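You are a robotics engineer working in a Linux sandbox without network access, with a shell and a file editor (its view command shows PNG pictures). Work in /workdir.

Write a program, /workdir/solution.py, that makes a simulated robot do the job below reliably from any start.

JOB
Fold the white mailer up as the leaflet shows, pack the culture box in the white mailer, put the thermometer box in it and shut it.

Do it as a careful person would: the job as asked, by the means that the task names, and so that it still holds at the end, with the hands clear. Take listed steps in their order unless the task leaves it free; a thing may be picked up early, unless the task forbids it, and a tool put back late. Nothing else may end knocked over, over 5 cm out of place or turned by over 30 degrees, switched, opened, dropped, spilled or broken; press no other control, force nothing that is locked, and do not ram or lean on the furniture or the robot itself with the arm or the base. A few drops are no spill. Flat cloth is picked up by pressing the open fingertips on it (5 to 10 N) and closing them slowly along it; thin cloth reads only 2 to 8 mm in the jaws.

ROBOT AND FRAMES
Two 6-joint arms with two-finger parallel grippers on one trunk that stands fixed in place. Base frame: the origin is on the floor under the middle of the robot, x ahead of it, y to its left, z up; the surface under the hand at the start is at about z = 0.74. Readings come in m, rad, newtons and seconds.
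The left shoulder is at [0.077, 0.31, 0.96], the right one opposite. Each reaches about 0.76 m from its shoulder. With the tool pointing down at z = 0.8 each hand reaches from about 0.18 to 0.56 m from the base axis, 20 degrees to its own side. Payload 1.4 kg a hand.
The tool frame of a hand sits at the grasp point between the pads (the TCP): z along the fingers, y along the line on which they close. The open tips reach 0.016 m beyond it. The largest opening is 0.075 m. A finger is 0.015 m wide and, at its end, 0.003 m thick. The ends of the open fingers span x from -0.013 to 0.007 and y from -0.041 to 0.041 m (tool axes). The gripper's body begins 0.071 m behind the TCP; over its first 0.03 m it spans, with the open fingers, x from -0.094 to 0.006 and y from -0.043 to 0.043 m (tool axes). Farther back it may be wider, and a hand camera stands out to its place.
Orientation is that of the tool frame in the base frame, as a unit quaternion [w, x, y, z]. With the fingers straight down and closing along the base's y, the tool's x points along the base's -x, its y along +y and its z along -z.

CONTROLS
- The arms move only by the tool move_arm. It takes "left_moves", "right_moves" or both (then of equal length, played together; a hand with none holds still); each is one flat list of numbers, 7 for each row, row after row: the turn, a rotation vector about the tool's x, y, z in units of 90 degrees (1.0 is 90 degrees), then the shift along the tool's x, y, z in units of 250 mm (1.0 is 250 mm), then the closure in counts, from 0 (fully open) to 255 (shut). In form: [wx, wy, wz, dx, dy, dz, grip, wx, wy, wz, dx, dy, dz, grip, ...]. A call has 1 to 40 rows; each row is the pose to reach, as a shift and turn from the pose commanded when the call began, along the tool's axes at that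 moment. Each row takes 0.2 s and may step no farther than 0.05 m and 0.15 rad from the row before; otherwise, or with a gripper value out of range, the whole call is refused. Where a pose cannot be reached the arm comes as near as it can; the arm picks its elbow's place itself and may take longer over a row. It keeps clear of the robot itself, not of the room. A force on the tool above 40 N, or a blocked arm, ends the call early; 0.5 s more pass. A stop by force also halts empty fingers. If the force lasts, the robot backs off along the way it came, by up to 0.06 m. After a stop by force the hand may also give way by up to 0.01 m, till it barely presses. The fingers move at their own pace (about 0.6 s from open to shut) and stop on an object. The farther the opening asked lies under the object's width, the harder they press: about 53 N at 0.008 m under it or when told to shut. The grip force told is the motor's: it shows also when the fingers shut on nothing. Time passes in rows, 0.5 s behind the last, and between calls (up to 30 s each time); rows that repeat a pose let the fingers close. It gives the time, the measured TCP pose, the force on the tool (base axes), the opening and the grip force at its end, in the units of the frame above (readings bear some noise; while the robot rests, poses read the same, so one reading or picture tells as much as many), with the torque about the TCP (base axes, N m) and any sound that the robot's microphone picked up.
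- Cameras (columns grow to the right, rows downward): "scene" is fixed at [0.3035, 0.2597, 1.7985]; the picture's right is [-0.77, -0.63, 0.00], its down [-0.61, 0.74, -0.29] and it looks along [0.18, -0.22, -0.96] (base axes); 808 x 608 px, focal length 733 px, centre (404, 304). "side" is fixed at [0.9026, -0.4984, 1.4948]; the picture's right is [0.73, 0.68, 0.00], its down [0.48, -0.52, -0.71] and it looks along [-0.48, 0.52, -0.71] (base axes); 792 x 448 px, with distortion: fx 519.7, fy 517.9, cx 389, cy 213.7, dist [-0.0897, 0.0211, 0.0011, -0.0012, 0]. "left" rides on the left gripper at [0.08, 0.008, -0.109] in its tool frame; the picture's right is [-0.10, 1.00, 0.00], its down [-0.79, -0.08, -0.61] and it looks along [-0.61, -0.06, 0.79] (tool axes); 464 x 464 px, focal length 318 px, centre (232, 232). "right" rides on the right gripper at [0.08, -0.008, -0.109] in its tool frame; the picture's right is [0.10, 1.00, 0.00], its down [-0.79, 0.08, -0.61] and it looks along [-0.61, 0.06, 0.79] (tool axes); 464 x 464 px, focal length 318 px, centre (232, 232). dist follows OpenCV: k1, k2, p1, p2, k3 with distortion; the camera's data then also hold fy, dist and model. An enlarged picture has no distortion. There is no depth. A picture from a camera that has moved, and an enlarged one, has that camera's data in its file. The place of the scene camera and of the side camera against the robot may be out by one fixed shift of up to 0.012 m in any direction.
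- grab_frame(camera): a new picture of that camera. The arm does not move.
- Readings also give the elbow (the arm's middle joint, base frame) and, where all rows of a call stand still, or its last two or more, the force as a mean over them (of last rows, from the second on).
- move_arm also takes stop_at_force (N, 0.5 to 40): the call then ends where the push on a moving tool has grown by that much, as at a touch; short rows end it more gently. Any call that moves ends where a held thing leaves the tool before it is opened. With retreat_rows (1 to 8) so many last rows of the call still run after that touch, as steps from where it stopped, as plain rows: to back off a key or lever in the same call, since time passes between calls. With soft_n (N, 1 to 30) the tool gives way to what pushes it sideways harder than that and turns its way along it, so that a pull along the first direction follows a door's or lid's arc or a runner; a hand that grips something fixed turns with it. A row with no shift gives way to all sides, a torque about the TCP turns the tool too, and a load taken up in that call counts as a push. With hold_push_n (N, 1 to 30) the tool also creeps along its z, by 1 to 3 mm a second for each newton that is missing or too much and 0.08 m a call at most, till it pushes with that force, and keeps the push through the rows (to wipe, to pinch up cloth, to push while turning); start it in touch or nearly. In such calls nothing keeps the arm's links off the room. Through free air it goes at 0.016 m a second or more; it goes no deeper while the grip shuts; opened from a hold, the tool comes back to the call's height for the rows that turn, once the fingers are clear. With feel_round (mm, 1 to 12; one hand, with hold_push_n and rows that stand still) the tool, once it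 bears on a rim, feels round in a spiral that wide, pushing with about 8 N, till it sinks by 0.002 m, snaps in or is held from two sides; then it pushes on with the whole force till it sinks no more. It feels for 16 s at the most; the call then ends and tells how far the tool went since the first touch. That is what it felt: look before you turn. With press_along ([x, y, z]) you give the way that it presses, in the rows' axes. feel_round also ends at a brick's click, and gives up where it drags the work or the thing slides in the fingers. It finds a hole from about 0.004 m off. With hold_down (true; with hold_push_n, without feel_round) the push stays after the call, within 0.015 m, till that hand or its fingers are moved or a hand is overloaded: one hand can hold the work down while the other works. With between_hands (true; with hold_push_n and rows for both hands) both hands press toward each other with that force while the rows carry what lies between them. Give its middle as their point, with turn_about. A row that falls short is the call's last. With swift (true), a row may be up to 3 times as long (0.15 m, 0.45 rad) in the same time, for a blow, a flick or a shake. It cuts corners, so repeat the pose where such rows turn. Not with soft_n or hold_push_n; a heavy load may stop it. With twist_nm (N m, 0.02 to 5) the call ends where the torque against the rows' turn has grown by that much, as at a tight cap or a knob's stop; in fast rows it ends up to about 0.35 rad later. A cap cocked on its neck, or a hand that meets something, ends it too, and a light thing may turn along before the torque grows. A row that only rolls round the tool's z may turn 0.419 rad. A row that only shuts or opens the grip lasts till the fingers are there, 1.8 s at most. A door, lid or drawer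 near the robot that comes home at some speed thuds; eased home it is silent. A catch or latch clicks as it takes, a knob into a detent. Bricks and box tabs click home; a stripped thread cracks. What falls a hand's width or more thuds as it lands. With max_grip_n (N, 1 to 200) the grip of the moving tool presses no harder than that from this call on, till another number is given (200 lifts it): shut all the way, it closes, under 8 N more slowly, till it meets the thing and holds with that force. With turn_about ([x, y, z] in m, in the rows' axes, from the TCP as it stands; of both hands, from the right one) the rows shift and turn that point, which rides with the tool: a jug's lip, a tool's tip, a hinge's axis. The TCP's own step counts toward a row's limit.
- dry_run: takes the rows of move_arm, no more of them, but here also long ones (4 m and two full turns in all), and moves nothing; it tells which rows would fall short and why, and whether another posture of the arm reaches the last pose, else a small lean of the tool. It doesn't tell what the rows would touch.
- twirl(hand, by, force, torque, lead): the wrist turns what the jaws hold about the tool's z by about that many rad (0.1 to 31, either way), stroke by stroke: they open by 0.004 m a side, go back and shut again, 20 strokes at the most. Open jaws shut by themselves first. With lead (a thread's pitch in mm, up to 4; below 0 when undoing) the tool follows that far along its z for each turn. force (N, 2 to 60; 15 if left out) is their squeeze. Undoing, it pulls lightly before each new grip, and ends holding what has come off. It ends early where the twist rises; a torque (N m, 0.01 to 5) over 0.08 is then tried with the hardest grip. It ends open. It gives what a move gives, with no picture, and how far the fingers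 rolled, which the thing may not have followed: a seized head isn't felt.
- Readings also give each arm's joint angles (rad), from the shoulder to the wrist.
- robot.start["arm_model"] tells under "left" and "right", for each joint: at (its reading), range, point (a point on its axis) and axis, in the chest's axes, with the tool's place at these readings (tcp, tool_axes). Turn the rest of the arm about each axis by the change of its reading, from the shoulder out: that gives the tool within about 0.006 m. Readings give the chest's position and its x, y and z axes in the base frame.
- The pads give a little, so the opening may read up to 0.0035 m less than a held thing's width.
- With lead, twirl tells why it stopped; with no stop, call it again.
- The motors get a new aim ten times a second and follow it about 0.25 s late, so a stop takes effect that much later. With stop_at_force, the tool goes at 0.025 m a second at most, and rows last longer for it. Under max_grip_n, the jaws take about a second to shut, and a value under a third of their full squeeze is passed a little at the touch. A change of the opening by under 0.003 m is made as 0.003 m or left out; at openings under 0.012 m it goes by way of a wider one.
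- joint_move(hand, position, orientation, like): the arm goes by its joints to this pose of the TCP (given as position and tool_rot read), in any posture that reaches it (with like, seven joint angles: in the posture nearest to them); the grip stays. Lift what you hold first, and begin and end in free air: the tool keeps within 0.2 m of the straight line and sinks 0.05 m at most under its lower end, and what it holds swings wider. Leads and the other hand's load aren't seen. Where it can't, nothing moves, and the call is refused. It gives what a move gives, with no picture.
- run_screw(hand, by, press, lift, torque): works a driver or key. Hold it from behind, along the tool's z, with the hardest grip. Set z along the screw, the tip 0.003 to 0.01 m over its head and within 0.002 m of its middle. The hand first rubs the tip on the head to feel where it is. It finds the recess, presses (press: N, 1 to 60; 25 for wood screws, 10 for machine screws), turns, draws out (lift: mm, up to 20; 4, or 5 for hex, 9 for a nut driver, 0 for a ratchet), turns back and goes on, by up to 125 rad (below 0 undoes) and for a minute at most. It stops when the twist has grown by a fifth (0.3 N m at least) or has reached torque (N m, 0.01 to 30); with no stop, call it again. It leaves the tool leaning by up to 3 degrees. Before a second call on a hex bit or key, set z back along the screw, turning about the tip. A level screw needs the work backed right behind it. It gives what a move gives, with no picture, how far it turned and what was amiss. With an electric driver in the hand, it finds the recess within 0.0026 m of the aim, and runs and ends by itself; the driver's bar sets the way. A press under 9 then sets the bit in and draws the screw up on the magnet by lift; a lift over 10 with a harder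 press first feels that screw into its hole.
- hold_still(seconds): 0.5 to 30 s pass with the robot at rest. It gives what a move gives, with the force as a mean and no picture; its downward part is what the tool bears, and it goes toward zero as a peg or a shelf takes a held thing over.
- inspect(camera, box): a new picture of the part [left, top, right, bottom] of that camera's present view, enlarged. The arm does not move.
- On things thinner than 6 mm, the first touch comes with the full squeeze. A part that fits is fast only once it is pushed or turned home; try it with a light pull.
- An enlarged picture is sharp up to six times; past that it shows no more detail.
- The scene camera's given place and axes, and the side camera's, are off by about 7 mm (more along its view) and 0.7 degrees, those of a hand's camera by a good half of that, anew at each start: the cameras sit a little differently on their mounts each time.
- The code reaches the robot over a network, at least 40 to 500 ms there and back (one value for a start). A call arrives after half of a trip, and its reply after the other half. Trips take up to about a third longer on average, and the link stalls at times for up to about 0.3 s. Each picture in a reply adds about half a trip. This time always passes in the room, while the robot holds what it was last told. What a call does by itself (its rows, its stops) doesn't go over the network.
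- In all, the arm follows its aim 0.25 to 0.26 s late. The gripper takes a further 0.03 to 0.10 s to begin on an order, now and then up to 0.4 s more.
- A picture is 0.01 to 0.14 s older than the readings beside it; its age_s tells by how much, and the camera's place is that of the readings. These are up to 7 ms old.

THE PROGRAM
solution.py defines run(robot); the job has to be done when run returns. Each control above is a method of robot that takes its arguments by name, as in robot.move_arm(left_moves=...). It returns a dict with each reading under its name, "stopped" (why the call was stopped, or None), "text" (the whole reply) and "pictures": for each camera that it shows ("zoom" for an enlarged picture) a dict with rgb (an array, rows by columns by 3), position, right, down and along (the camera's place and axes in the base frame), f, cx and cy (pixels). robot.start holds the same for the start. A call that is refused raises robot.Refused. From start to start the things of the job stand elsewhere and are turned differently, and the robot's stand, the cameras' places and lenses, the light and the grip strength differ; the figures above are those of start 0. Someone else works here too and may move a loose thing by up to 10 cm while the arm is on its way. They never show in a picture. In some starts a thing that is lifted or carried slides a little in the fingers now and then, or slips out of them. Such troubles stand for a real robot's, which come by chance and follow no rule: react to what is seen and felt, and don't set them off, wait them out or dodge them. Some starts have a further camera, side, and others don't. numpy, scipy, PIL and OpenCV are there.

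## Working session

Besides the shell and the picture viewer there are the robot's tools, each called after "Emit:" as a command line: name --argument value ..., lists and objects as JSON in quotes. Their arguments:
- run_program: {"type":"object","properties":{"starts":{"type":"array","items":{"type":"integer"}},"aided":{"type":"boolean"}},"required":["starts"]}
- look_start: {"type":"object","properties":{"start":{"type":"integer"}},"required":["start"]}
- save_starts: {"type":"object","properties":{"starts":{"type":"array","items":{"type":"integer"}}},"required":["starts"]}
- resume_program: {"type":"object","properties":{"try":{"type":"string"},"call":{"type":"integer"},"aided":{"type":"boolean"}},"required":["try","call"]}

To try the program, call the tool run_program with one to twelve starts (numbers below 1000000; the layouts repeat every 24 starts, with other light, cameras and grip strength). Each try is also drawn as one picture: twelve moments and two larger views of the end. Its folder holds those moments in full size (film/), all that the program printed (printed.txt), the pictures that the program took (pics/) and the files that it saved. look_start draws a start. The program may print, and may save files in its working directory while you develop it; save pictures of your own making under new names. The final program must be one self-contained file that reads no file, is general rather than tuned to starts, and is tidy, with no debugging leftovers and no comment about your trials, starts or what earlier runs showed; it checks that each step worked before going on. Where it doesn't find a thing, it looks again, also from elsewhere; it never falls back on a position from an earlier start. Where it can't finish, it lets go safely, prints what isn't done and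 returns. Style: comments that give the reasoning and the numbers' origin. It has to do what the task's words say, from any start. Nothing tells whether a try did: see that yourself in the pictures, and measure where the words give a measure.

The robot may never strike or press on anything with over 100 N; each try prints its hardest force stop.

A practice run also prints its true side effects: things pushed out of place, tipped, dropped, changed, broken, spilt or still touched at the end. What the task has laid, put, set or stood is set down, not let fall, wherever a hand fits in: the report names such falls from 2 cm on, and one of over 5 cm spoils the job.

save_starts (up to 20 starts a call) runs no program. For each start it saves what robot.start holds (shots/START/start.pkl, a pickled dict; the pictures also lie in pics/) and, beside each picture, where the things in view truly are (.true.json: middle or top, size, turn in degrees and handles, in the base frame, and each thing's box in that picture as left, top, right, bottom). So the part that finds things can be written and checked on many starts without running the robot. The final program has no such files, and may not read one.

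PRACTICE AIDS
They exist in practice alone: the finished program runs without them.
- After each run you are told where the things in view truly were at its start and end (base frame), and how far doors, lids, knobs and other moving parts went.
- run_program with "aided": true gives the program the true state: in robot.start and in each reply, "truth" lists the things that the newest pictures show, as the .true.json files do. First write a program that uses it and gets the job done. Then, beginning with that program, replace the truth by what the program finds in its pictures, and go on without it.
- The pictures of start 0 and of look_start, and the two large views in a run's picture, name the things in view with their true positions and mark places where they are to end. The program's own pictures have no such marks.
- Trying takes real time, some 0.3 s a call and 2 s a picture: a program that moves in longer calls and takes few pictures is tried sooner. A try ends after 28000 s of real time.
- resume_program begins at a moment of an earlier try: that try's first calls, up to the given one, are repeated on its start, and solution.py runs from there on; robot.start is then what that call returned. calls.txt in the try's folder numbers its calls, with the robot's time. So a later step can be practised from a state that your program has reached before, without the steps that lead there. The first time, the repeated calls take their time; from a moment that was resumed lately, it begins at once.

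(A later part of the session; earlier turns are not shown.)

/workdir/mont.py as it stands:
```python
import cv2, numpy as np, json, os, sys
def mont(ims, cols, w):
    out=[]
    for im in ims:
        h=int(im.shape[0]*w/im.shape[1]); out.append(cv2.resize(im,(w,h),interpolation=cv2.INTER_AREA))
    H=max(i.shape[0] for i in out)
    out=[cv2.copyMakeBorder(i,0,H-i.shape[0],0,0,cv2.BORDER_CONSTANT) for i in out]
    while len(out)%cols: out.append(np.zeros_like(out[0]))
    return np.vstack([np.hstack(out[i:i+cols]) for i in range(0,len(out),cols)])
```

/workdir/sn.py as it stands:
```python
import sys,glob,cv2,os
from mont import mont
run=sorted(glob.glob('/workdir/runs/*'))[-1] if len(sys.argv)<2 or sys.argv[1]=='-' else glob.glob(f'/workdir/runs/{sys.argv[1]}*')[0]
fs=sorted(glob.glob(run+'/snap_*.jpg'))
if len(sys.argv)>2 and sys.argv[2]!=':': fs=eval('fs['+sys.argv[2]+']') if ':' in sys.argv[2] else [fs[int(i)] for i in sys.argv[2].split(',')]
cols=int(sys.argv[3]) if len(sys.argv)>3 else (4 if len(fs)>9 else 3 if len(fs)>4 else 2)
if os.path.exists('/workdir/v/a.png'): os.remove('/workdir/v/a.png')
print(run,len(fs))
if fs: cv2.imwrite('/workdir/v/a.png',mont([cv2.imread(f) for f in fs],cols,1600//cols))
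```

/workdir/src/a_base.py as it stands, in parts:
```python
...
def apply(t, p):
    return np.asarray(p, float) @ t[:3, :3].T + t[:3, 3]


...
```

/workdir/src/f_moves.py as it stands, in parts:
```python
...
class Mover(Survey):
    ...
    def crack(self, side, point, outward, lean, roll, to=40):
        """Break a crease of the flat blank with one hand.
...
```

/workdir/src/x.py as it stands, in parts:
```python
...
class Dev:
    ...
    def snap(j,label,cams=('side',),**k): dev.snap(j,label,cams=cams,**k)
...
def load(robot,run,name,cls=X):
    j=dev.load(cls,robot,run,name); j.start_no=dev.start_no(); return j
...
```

Emit:
resume_program --try "runs/028_start12" --call 78 --aided true

```text
start 12: the program ran to its end; ended at 258 s after 52 calls; force stops 0; side effects: none; picture: runs/030_start12/film.png
truly, at the start (base frame, m): white mailer middle [0.395, 0.006, 0.741], turned -90.0 degrees; culture box middle [0.415, 0.313, 0.749], turned 2.0 degrees; white mailer inside top [0.399, 0.006, 0.743], turned -90.0 degrees; thermometer box middle [0.505, -0.293, 0.749], turned -89.0 degrees; white mailer right front ear middle [0.304, -0.122, 0.741], turned to -0.0 degrees (shut 90.0, open 0.0); white mailer left inner wall middle [0.395, 0.21, 0.741], turned to 0.0 degrees (shut 90.0, open 0.0); white mailer left wall top middle [0.395, 0.175, 0.741], turned to 0.0 degrees (shut 90.0, open 0.0); white mailer left outer wall middle [0.395, 0.141, 0.741], turned to 0.0 degrees (shut 90.0, open 0.0); white mailer right outer wall middle [0.396, -0.129, 0.741], turned to 0.0 degrees (shut 90.0, open 0.0); white mailer left front ear middle [0.303, 0.133, 0.741], turned to -0.0 degrees (shut 90.0, open 0.0); white mailer right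 wall top middle [0.396, -0.164, 0.741], turned to 0.0 degrees (shut 90.0, open 0.0); white mailer front wall middle [0.303, 0.005, 0.741], turned to 0.0 degrees (shut 90.0, open 0.0); white mailer right inner wall middle [0.396, -0.199, 0.741], turned to 0.0 degrees (shut 90.0, open 0.0); white mailer left back ear middle [0.487, 0.133, 0.741], turned to 0.0 degrees (shut 90.0, open 0.0); white mailer right back ear middle [0.487, -0.121, 0.741], turned to 0.0 degrees (shut 90.0, open 0.0); white mailer back wall middle [0.488, 0.006, 0.741], turned to -0.0 degrees (shut 90.0, open 0.0)
truly, at the end (base frame, m): white mailer middle [0.394, 0.003, 0.742], turned -90.0 degrees; culture box middle [0.415, 0.313, 0.749], turned 2.0 degrees; white mailer inside top [0.398, 0.003, 0.743], turned -90.0 degrees; thermometer box middle [0.505, -0.293, 0.749], turned -89.0 degrees; white mailer right inner wall middle [0.393, -0.201, 0.742], turned to -0.0 degrees (shut 90.0, open 0.0); white mailer left inner wall middle [0.396, 0.208, 0.742], turned to 0.2 degrees (shut 90.0, open 0.0); white mailer right wall top middle [0.393, -0.166, 0.742], turned to -0.0 degrees (shut 90.0, open 0.0); white mailer right front ear middle [0.318, -0.121, 0.77], turned to -22.8 degrees (shut 90.0, open 0.0); white mailer left front ear middle [0.32, 0.129, 0.77], turned to -22.8 degrees (shut 90.0, open 0.0); white mailer left wall top middle [0.396, 0.173, 0.742], turned to -0.1 degrees (shut 90.0, open 0.0); white mailer right outer wall middle [0.393, -0.132, 0.742], turned to 0.0 degrees (shut 90.0, open 0.0); white mailer left outer wall middle [0.396, 0.138, 0.742], turned to 0.0 degrees (shut 90.0, open 0.0); white mailer right back ear middle [0.485, -0.125, 0.742], turned to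 0.0 degrees (shut 90.0, open 0.0); white mailer left back ear middle [0.487, 0.13, 0.742], turned to 0.0 degrees (shut 90.0, open 0.0); white mailer front wall middle [0.329, 0.004, 0.773], turned to 82.7 degrees (shut 90.0, open 0.0); white mailer right lid wing middle [0.579, -0.113, 0.742], turned to 0.0 degrees (shut 90.0, open 0.0)
truly, parts that move: white mailer right front ear turns from 90 (shut) to 0 (open) degrees: -0 at the start, -22.8 to -0 on the way, -22.8 at the end; white mailer left inner wall turns from 90 (shut) to 0 (open) degrees: 0 at the start, 0 to 0.2 on the way, 0.2 at the end; white mailer left wall top turns from 90 (shut) to 0 (open) degrees: 0 at the start, -0.2 to 0 on the way, -0.1 at the end; white mailer left outer wall turns from 90 (shut) to 0 (open) degrees: 0 at the start, 0 to 0.1 on the way, 0 at the end; white mailer right outer wall turns from 90 (shut) to 0 (open) degrees: 0 at the start, 0 to 0 on the way, 0 at the end; white mailer left front ear turns from 90 (shut) to 0 (open) degrees: -0 at the start, -22.8 to -0 on the way, -22.8 at the end; white mailer right wall top turns from 90 (shut) to 0 (open) degrees: 0 at the start, 0 to 0 on the way, -0 at the end; white mailer front wall turns from 90 (shut) to 0 (open) degrees: 0 at the start, 0 to 82.9 on the way, 82.7 at the end
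94,0.005,-90 push [-0.2  0.6  1.2] miss [ 1.  -0.7  1.7] F [-0.2 -1.2  3.9]
    bw=0.0 l=-0.0 rlw=-0.0 @0.394,0.005,-90 push [-0.6  0.8  1.2] miss [-0.  -0.5  2.6] F [-0.8  1.2  0.8]
    bw=0.0 l=-0.0 rlw=-0.0 @0.394,0.005,-90 push [-0.8  1.   1. ] miss [-0.2  4.3  3.3] F [ 1.2  1.1 -3.3]
    bw=0.0 l=-0.0 rlw=-0.0 @0.394,0.005,-90 push [-0.8  0.6  1. ] miss [-1.8  8.3  1.4] F [ 0.2 -0.4 -4.2]
    bw=0.0 l=-0.0 rlw=-0.0 @0.394,0.005,-90 push [-0.3 -0.1  1.3] miss [ 0.5 -7.5  3.6] F [-1.1  0.5  3.7]
    bw=0.0 l=? rlw=-0.0 @0.394,0.005,-90 push [-0.6  0.4  0.6] miss [-0.4 -4.2  2.6] F [-0.4  2.2  3.7]
    bw=0.0 l=? rlw=-0.0 @0.394,0.005,-90 push [-0.5  0.8  0.3] miss [-0.4 -0.8  4. ] F [-0.8  1.3  4.2]
back 90 | ([0.394, 0.005, 0.741], -90.0, 0) fw=83 lfe=-23 rfe=-23
     l [-49.5 -14.7  -4.4] miss [-9.5 -6.7 -7.4] F [-2.  -2.6 29.3] w 0.0 37.0
     r [75.6 64.  95.2] miss [-0.4 -4.  -0.8] F [ 0.8  4.2 -1.3] w 0.0 40.1
back slack | ([0.394, 0.005, 0.741], -90.0, 0) fw=83 lfe=-23
     l [-49.8 -14.4  -4.4] miss [-9.8 -6.4 -7.4] F [-0.8 -1.1 29.8] w 0.0 36.5
     r [ 87.7 166.   63.3] miss [-0.3 -0.7 -0.8] F [ 0.7 -0.1  0.4] w 0.0 40.8
    bw=-0.0 l=0.0 rlw=0.0 @0.394,0.004,-90 push [-0.   0.   0.5] miss [ 0.3 -0.  -0.8] F [-0.2  1.4  1.3]
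    bw=-0.0 l=0.0 rlw=0.0 @0.394,0.004,-90 push [-0.  -0.   1.7] miss [1.1 0.9 4.3] F [ 0.   1.4 -2.9]
    bw=-0.0 l=0.0 rlw=0.0 @0.394,0.004,-90 push [-0.6  0.2  1. ] miss [-0.8  5.9  1.4] F [ 0.6 -0.2 -4.1]
    bw=-0.0 l=0.0 rlw=0.0 @0.394,0.004,-90 push [-0.5 -0.3  1.1] miss [ 0.4 -8.6  3.8] F [-0.3  1.4  3.1]
    bw=-0.0 l=? rlw=0.0 @0.394,0.004,-90 push [-0.8  0.4  0.5] miss [-0.8 -1.2  1.1] F [-0.2  0.8  1. ]
    bw=-0.0 l=? rlw=? @0.394,0.004,-90 push [-0.5  0.5  0.7] miss [-0.6 -0.8  2.7] F [-0.2  0.1 -0.3]
    bw=-0.0 l=? rlw=? @0.394,0.004,-90 push [-0.3  0.6  0.5] miss [ 0.8 -0.1  3.9] F [-0.5  4.1  2.4]
    bw=-0.0 l=? rlw=? @0.394,0.004,-90 push [-0.4  0.5  0.3] miss [0.4 1.6 4.5] F [0.4 2.8 2.3]
    bw=-0.0 l=? rlw=? @0.394,0.004,-90 push [-0.3  0.3  1. ] miss [2.6 1.4 4.3] F [-0.3  1.8  0.8]
    bw=-0.0 l=? rlw=? @0.394,0.004,-90 push [-0.5  0.1  1. ] miss [1.1 1.8 4.7] F [-0.7  1.4 -0.4]
back over | ([0.394, 0.004, 0.742], -90.0, 0) fw=83 lfe=-23 rfe=-23
     l [-166.1  -17.8   -1.1] miss [-6.1 -2.8 -4.1] F [-2.8 -1.9 29.4] w 0.0 36.4
     r [73.1 -7.3 51.8] miss [ 1.1 -4.2 -2.9] F [ 0.7  0.9 -1.1] w 0.0 40.2
back up | ([0.394, 0.003, 0.742], -90.0, 0) fw=83 lfe=-23 rfe=-23
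checkpoint back call 130 t 257.3
```

```bash
cd /workdir; head -4 runs/030_start12/printed.txt; cat > solution.py <<'E'
import sys; sys.path.insert(0,'/workdir/src')
from x import *
def run(robot):
    j=load(robot,'028','front'); j.watch=('back wall','lid','right lid wing'); j.cams=('scene','right')
    rep=j.rep
    def rep2(h,label,y=None): rep(h,label,y); j.snap(label,('right','side'),centre=apply(j.base,[.117,.1,0]),r=.1)
    j.rep=rep2
    j.crack(1, (117, 52), (0, 1), 0, 75, 35)
E
```

```text
pinched r [117.2  65.3   0.6] miss [ 0.2 13.3 -2.4] F [ 1.  -1.7 20.8] w 57.3 2.3
rolled fw=82.7 bw=0.0 @0.394,0.005,-90 r [121.   56.5  -4.1] miss [ 4.   4.5 -7.1] F [-1.5  5.6 14.2] w 43.3 0.0
back cracked | ([0.394, 0.005, 0.741], -90.0, 0) fw=83 lfe=-23 rfe=-23
    bw=0.0 l=-0.0 rlw=-0.0 @0.394,0.005,-90 push [-0.   0.   0.5] miss [ 0.8 -5.9 -4.6] F [-0.1 -3.5  4.2]
```

Emit:
resume_program --try "runs/028_start12" --call 78 --aided true

```text
start 12: the program ran to its end; ended at 180 s after 10 calls; force stops 0; side effects: none; picture: runs/031_start12/film.png
truly, at the start (base frame, m): white mailer middle [0.395, 0.006, 0.741], turned -90.0 degrees; culture box middle [0.415, 0.313, 0.749], turned 2.0 degrees; white mailer inside top [0.399, 0.006, 0.743], turned -90.0 degrees; thermometer box middle [0.505, -0.293, 0.749], turned -89.0 degrees; white mailer right front ear middle [0.304, -0.122, 0.741], turned to -0.0 degrees (shut 90.0, open 0.0); white mailer left inner wall middle [0.395, 0.21, 0.741], turned to 0.0 degrees (shut 90.0, open 0.0); white mailer left wall top middle [0.395, 0.175, 0.741], turned to 0.0 degrees (shut 90.0, open 0.0); white mailer left outer wall middle [0.395, 0.141, 0.741], turned to 0.0 degrees (shut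 90.0, open 0.0); white mailer right outer wall middle [0.396, -0.129, 0.741], turned to 0.0 degrees (shut 90.0, open 0.0); white mailer left front ear middle [0.303, 0.133, 0.741], turned to -0.0 degrees (shut 90.0, open 0.0); white mailer right wall top middle [0.396, -0.164, 0.741], turned to 0.0 degrees (shut 90.0, open 0.0); white mailer front wall middle [0.303, 0.005, 0.741], turned to 0.0 degrees (shut 90.0, open 0.0); white mailer right inner wall middle [0.396, -0.199, 0.741], turned to 0.0 degrees (shut 90.0, open 0.0); white mailer left back ear middle [0.487, 0.133, 0.741], turned to 0.0 degrees (shut 90.0, open 0.0); white mailer right back ear middle [0.487, -0.121, 0.741], turned to 0.0 degrees (shut 90.0, open 0.0); white mailer back wall middle [0.488, 0.006, 0.741], turned to -0.0 degrees (shut 90.0, open 0.0)
truly, at the end (base frame, m): white mailer middle [0.394, 0.005, 0.742], turned -90.0 degrees; culture box middle [0.415, 0.313, 0.749], turned 2.0 degrees; white mailer inside top [0.398, 0.005, 0.743], turned -90.0 degrees; thermometer box middle [0.505, -0.293, 0.749], turned -89.0 degrees; white mailer right back ear middle [0.485, -0.123, 0.742], turned to -0.0 degrees (shut 90.0, open 0.0); white mailer right lid wing middle [0.578, -0.112, 0.742], turned to 0.3 degrees (shut 90.0, open 0.0); white mailer back wall middle [0.487, 0.004, 0.742], turned to -0.0 degrees (shut 90.0, open 0.0); white mailer right outer wall middle [0.393, -0.13, 0.742], turned to 0.1 degrees (shut 90.0, open 0.0); white mailer right wall top middle [0.393, -0.165, 0.742], turned to 0.0 degrees (shut 90.0, open 0.0); white mailer lid middle [0.578, 0.004, 0.742], turned to 0.0 degrees (shut 90.0, open 0.0); white mailer right inner wall middle [0.392, -0.199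, 0.742], turned to 0.0 degrees (shut 90.0, open 0.0); white mailer left inner wall middle [0.395, 0.209, 0.742], turned to -0.0 degrees (shut 90.0, open 0.0); white mailer right front ear middle [0.317, -0.12, 0.77], turned to -22.8 degrees (shut 90.0, open 0.0); white mailer left front ear middle [0.318, 0.13, 0.77], turned to -22.8 degrees (shut 90.0, open 0.0); white mailer left wall top middle [0.395, 0.175, 0.742], turned to -0.0 degrees (shut 90.0, open 0.0); white mailer front wall middle [0.328, 0.005, 0.773], turned to 82.7 degrees (shut 90.0, open 0.0)
truly, parts that move: white mailer right front ear turns from 90 (shut) to 0 (open) degrees: -0 at the start, -22.8 to -0 on the way, -22.8 at the end; white mailer left inner wall turns from 90 (shut) to 0 (open) degrees: 0 at the start, 0 to 0 on the way, -0 at the end; white mailer left wall top turns from 90 (shut) to 0 (open) degrees: 0 at the start, 0 to 0 on the way, -0 at the end; white mailer left outer wall turns from 90 (shut) to 0 (open) degrees: 0 at the start, 0 to 0 on the way, 0 at the end; white mailer right outer wall turns from 90 (shut) to 0 (open) degrees: 0 at the start, 0 to 0.1 on the way, 0.1 at the end; white mailer left front ear turns from 90 (shut) to 0 (open) degrees: -0 at the start, -22.8 to -0 on the way, -22.8 at the end; white mailer right wall top turns from 90 (shut) to 0 (open) degrees: 0 at the start, 0 to 0 on the way, 0 at the end; white mailer front wall turns from 90 (shut) to 0 (open) degrees: 0 at the start, 0 to 82.9 on the way, 82.7 at the end
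pinched r [118.   64.4   1. ] miss [ 1.  12.4 -2. ] F [ 0.5 -0.  20.9] w 56.9 1.4
pinched | ([0.397, 0.005, 0.742], -89.0, 0) fw=83 lfe=-23 rfe=-23
rolled fw=82.7 bw=0.0 @0.395,0.005,-90 r [121.8  57.   -4.3] miss [ 4.8  5.  -7.3] F [-1.3  5.2 12.3] w 43.3 0.1
rolled fw=82.7 bw=0.0 @0.395,0.005,-90 | ([0.395, 0.005, 0.742], -90.0, 0) fw=83 lfe=-23 rfe=-23
```

```bash
cd /workdir; python3 sn.py - : 2
```

```text
/workdir/runs/031_start12 4
```

View /workdir/v/a.png

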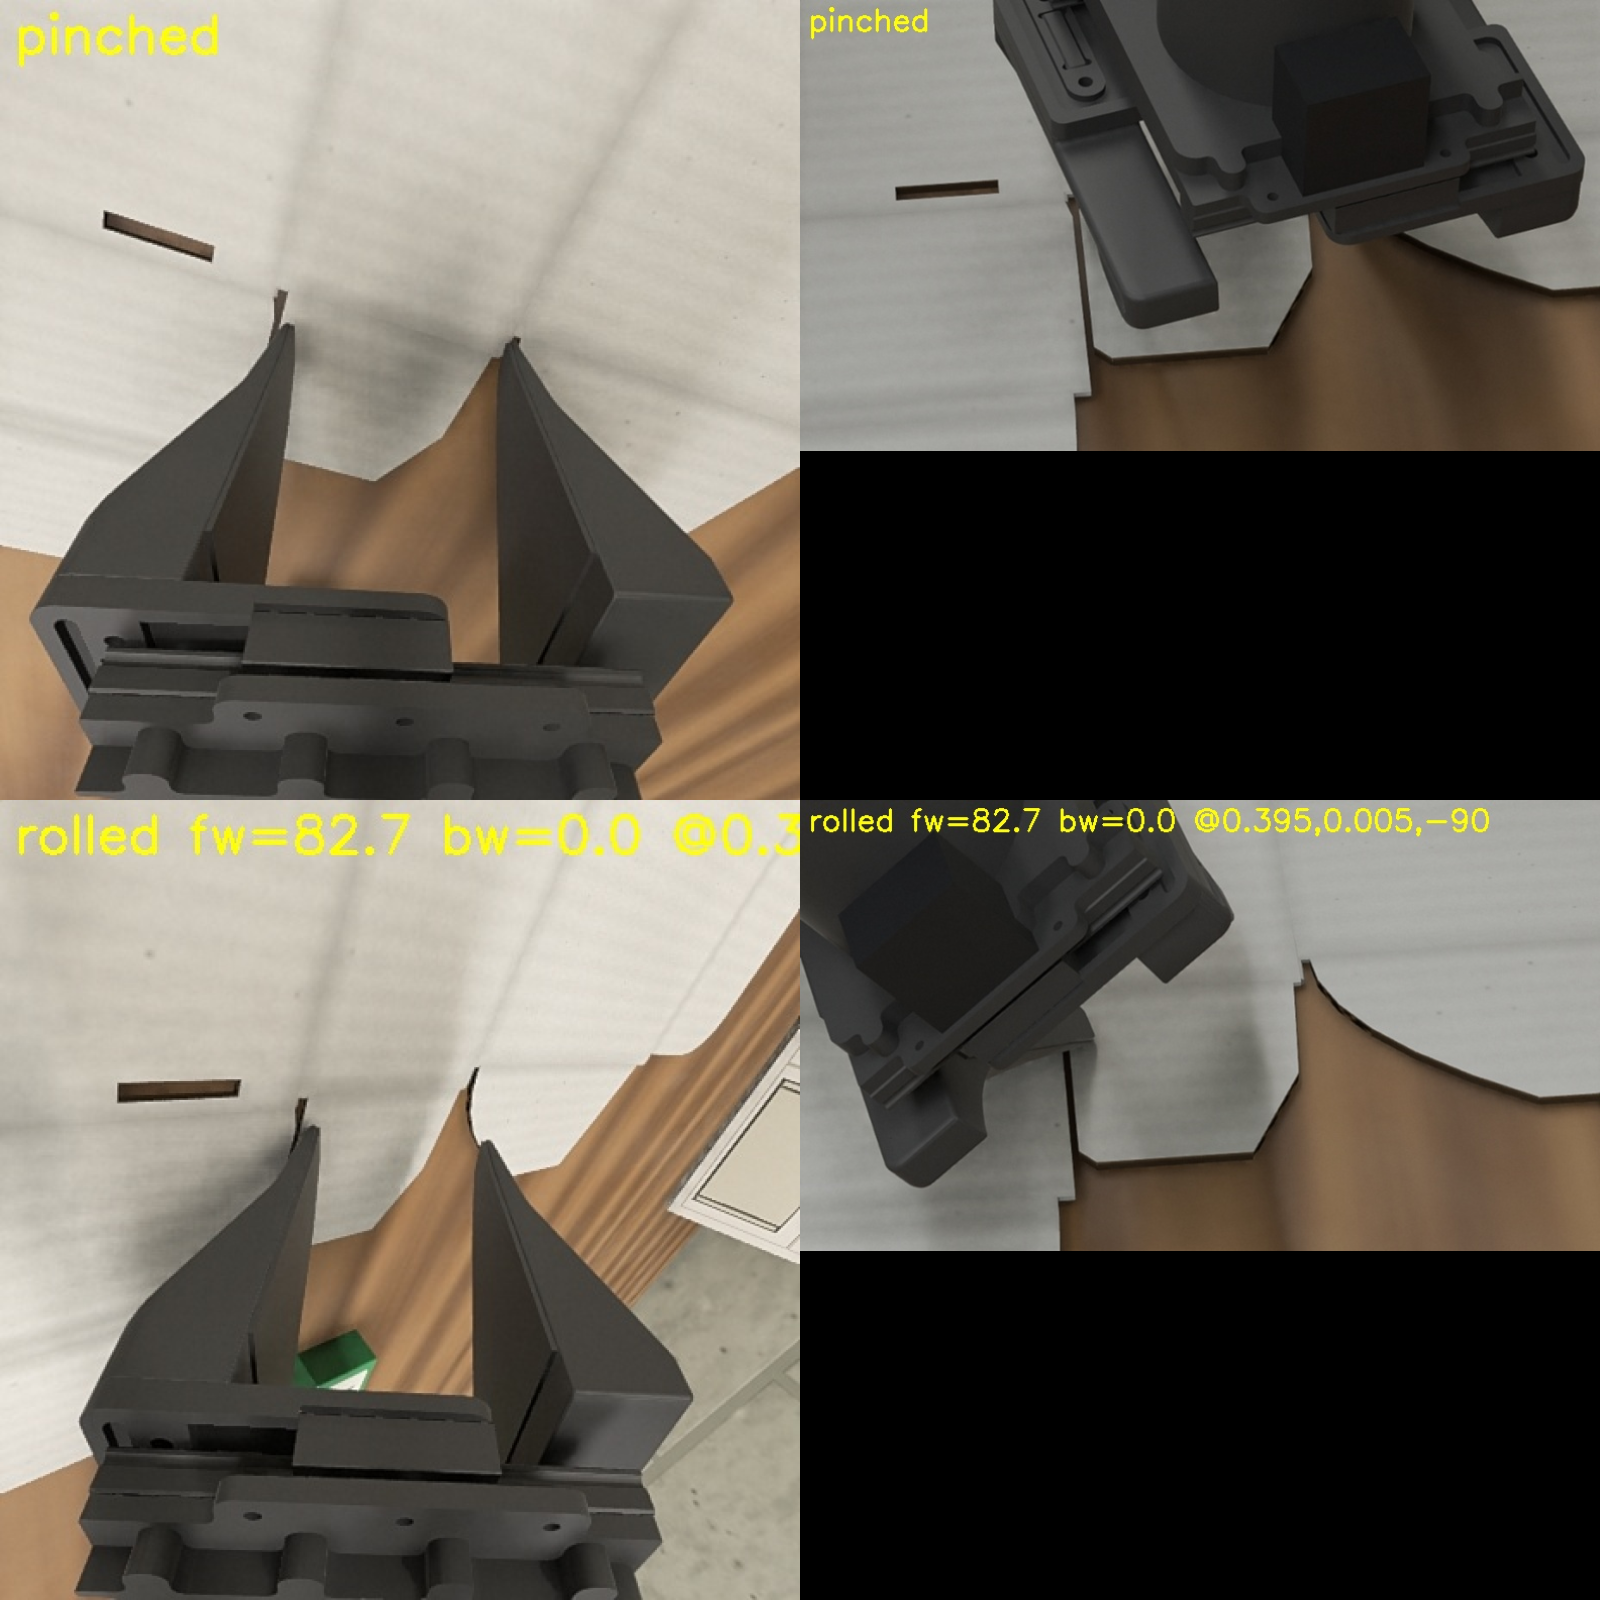

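```bash
cd /workdir && wc -l src/* solution.py && cat solution.py
```

```text
      0 src/__pycache__
    137 src/a_base.py
    126 src/b_model.py
    212 src/c_see.py
     69 src/clear.py
    262 src/d_rig.py
     41 src/dev.py
     41 src/dev0.py
    117 src/e_survey.py
    131 src/f_moves.py
     64 src/g_fold.py
     13 src/kin0.py
     69 src/plan.py
     10 src/t_blank.py
     22 src/t_cal.py
     32 src/t_cal2.py
     57 src/t_fing.py
      9 src/t_fr.py
     17 src/t_fr2.py
     18 src/t_grip.py
     12 src/t_kin.py
      5 src/t_util.py
     74 src/x.py
      8 solution.py
   1546 totalwc: src/__pycache__: Is a directory
```

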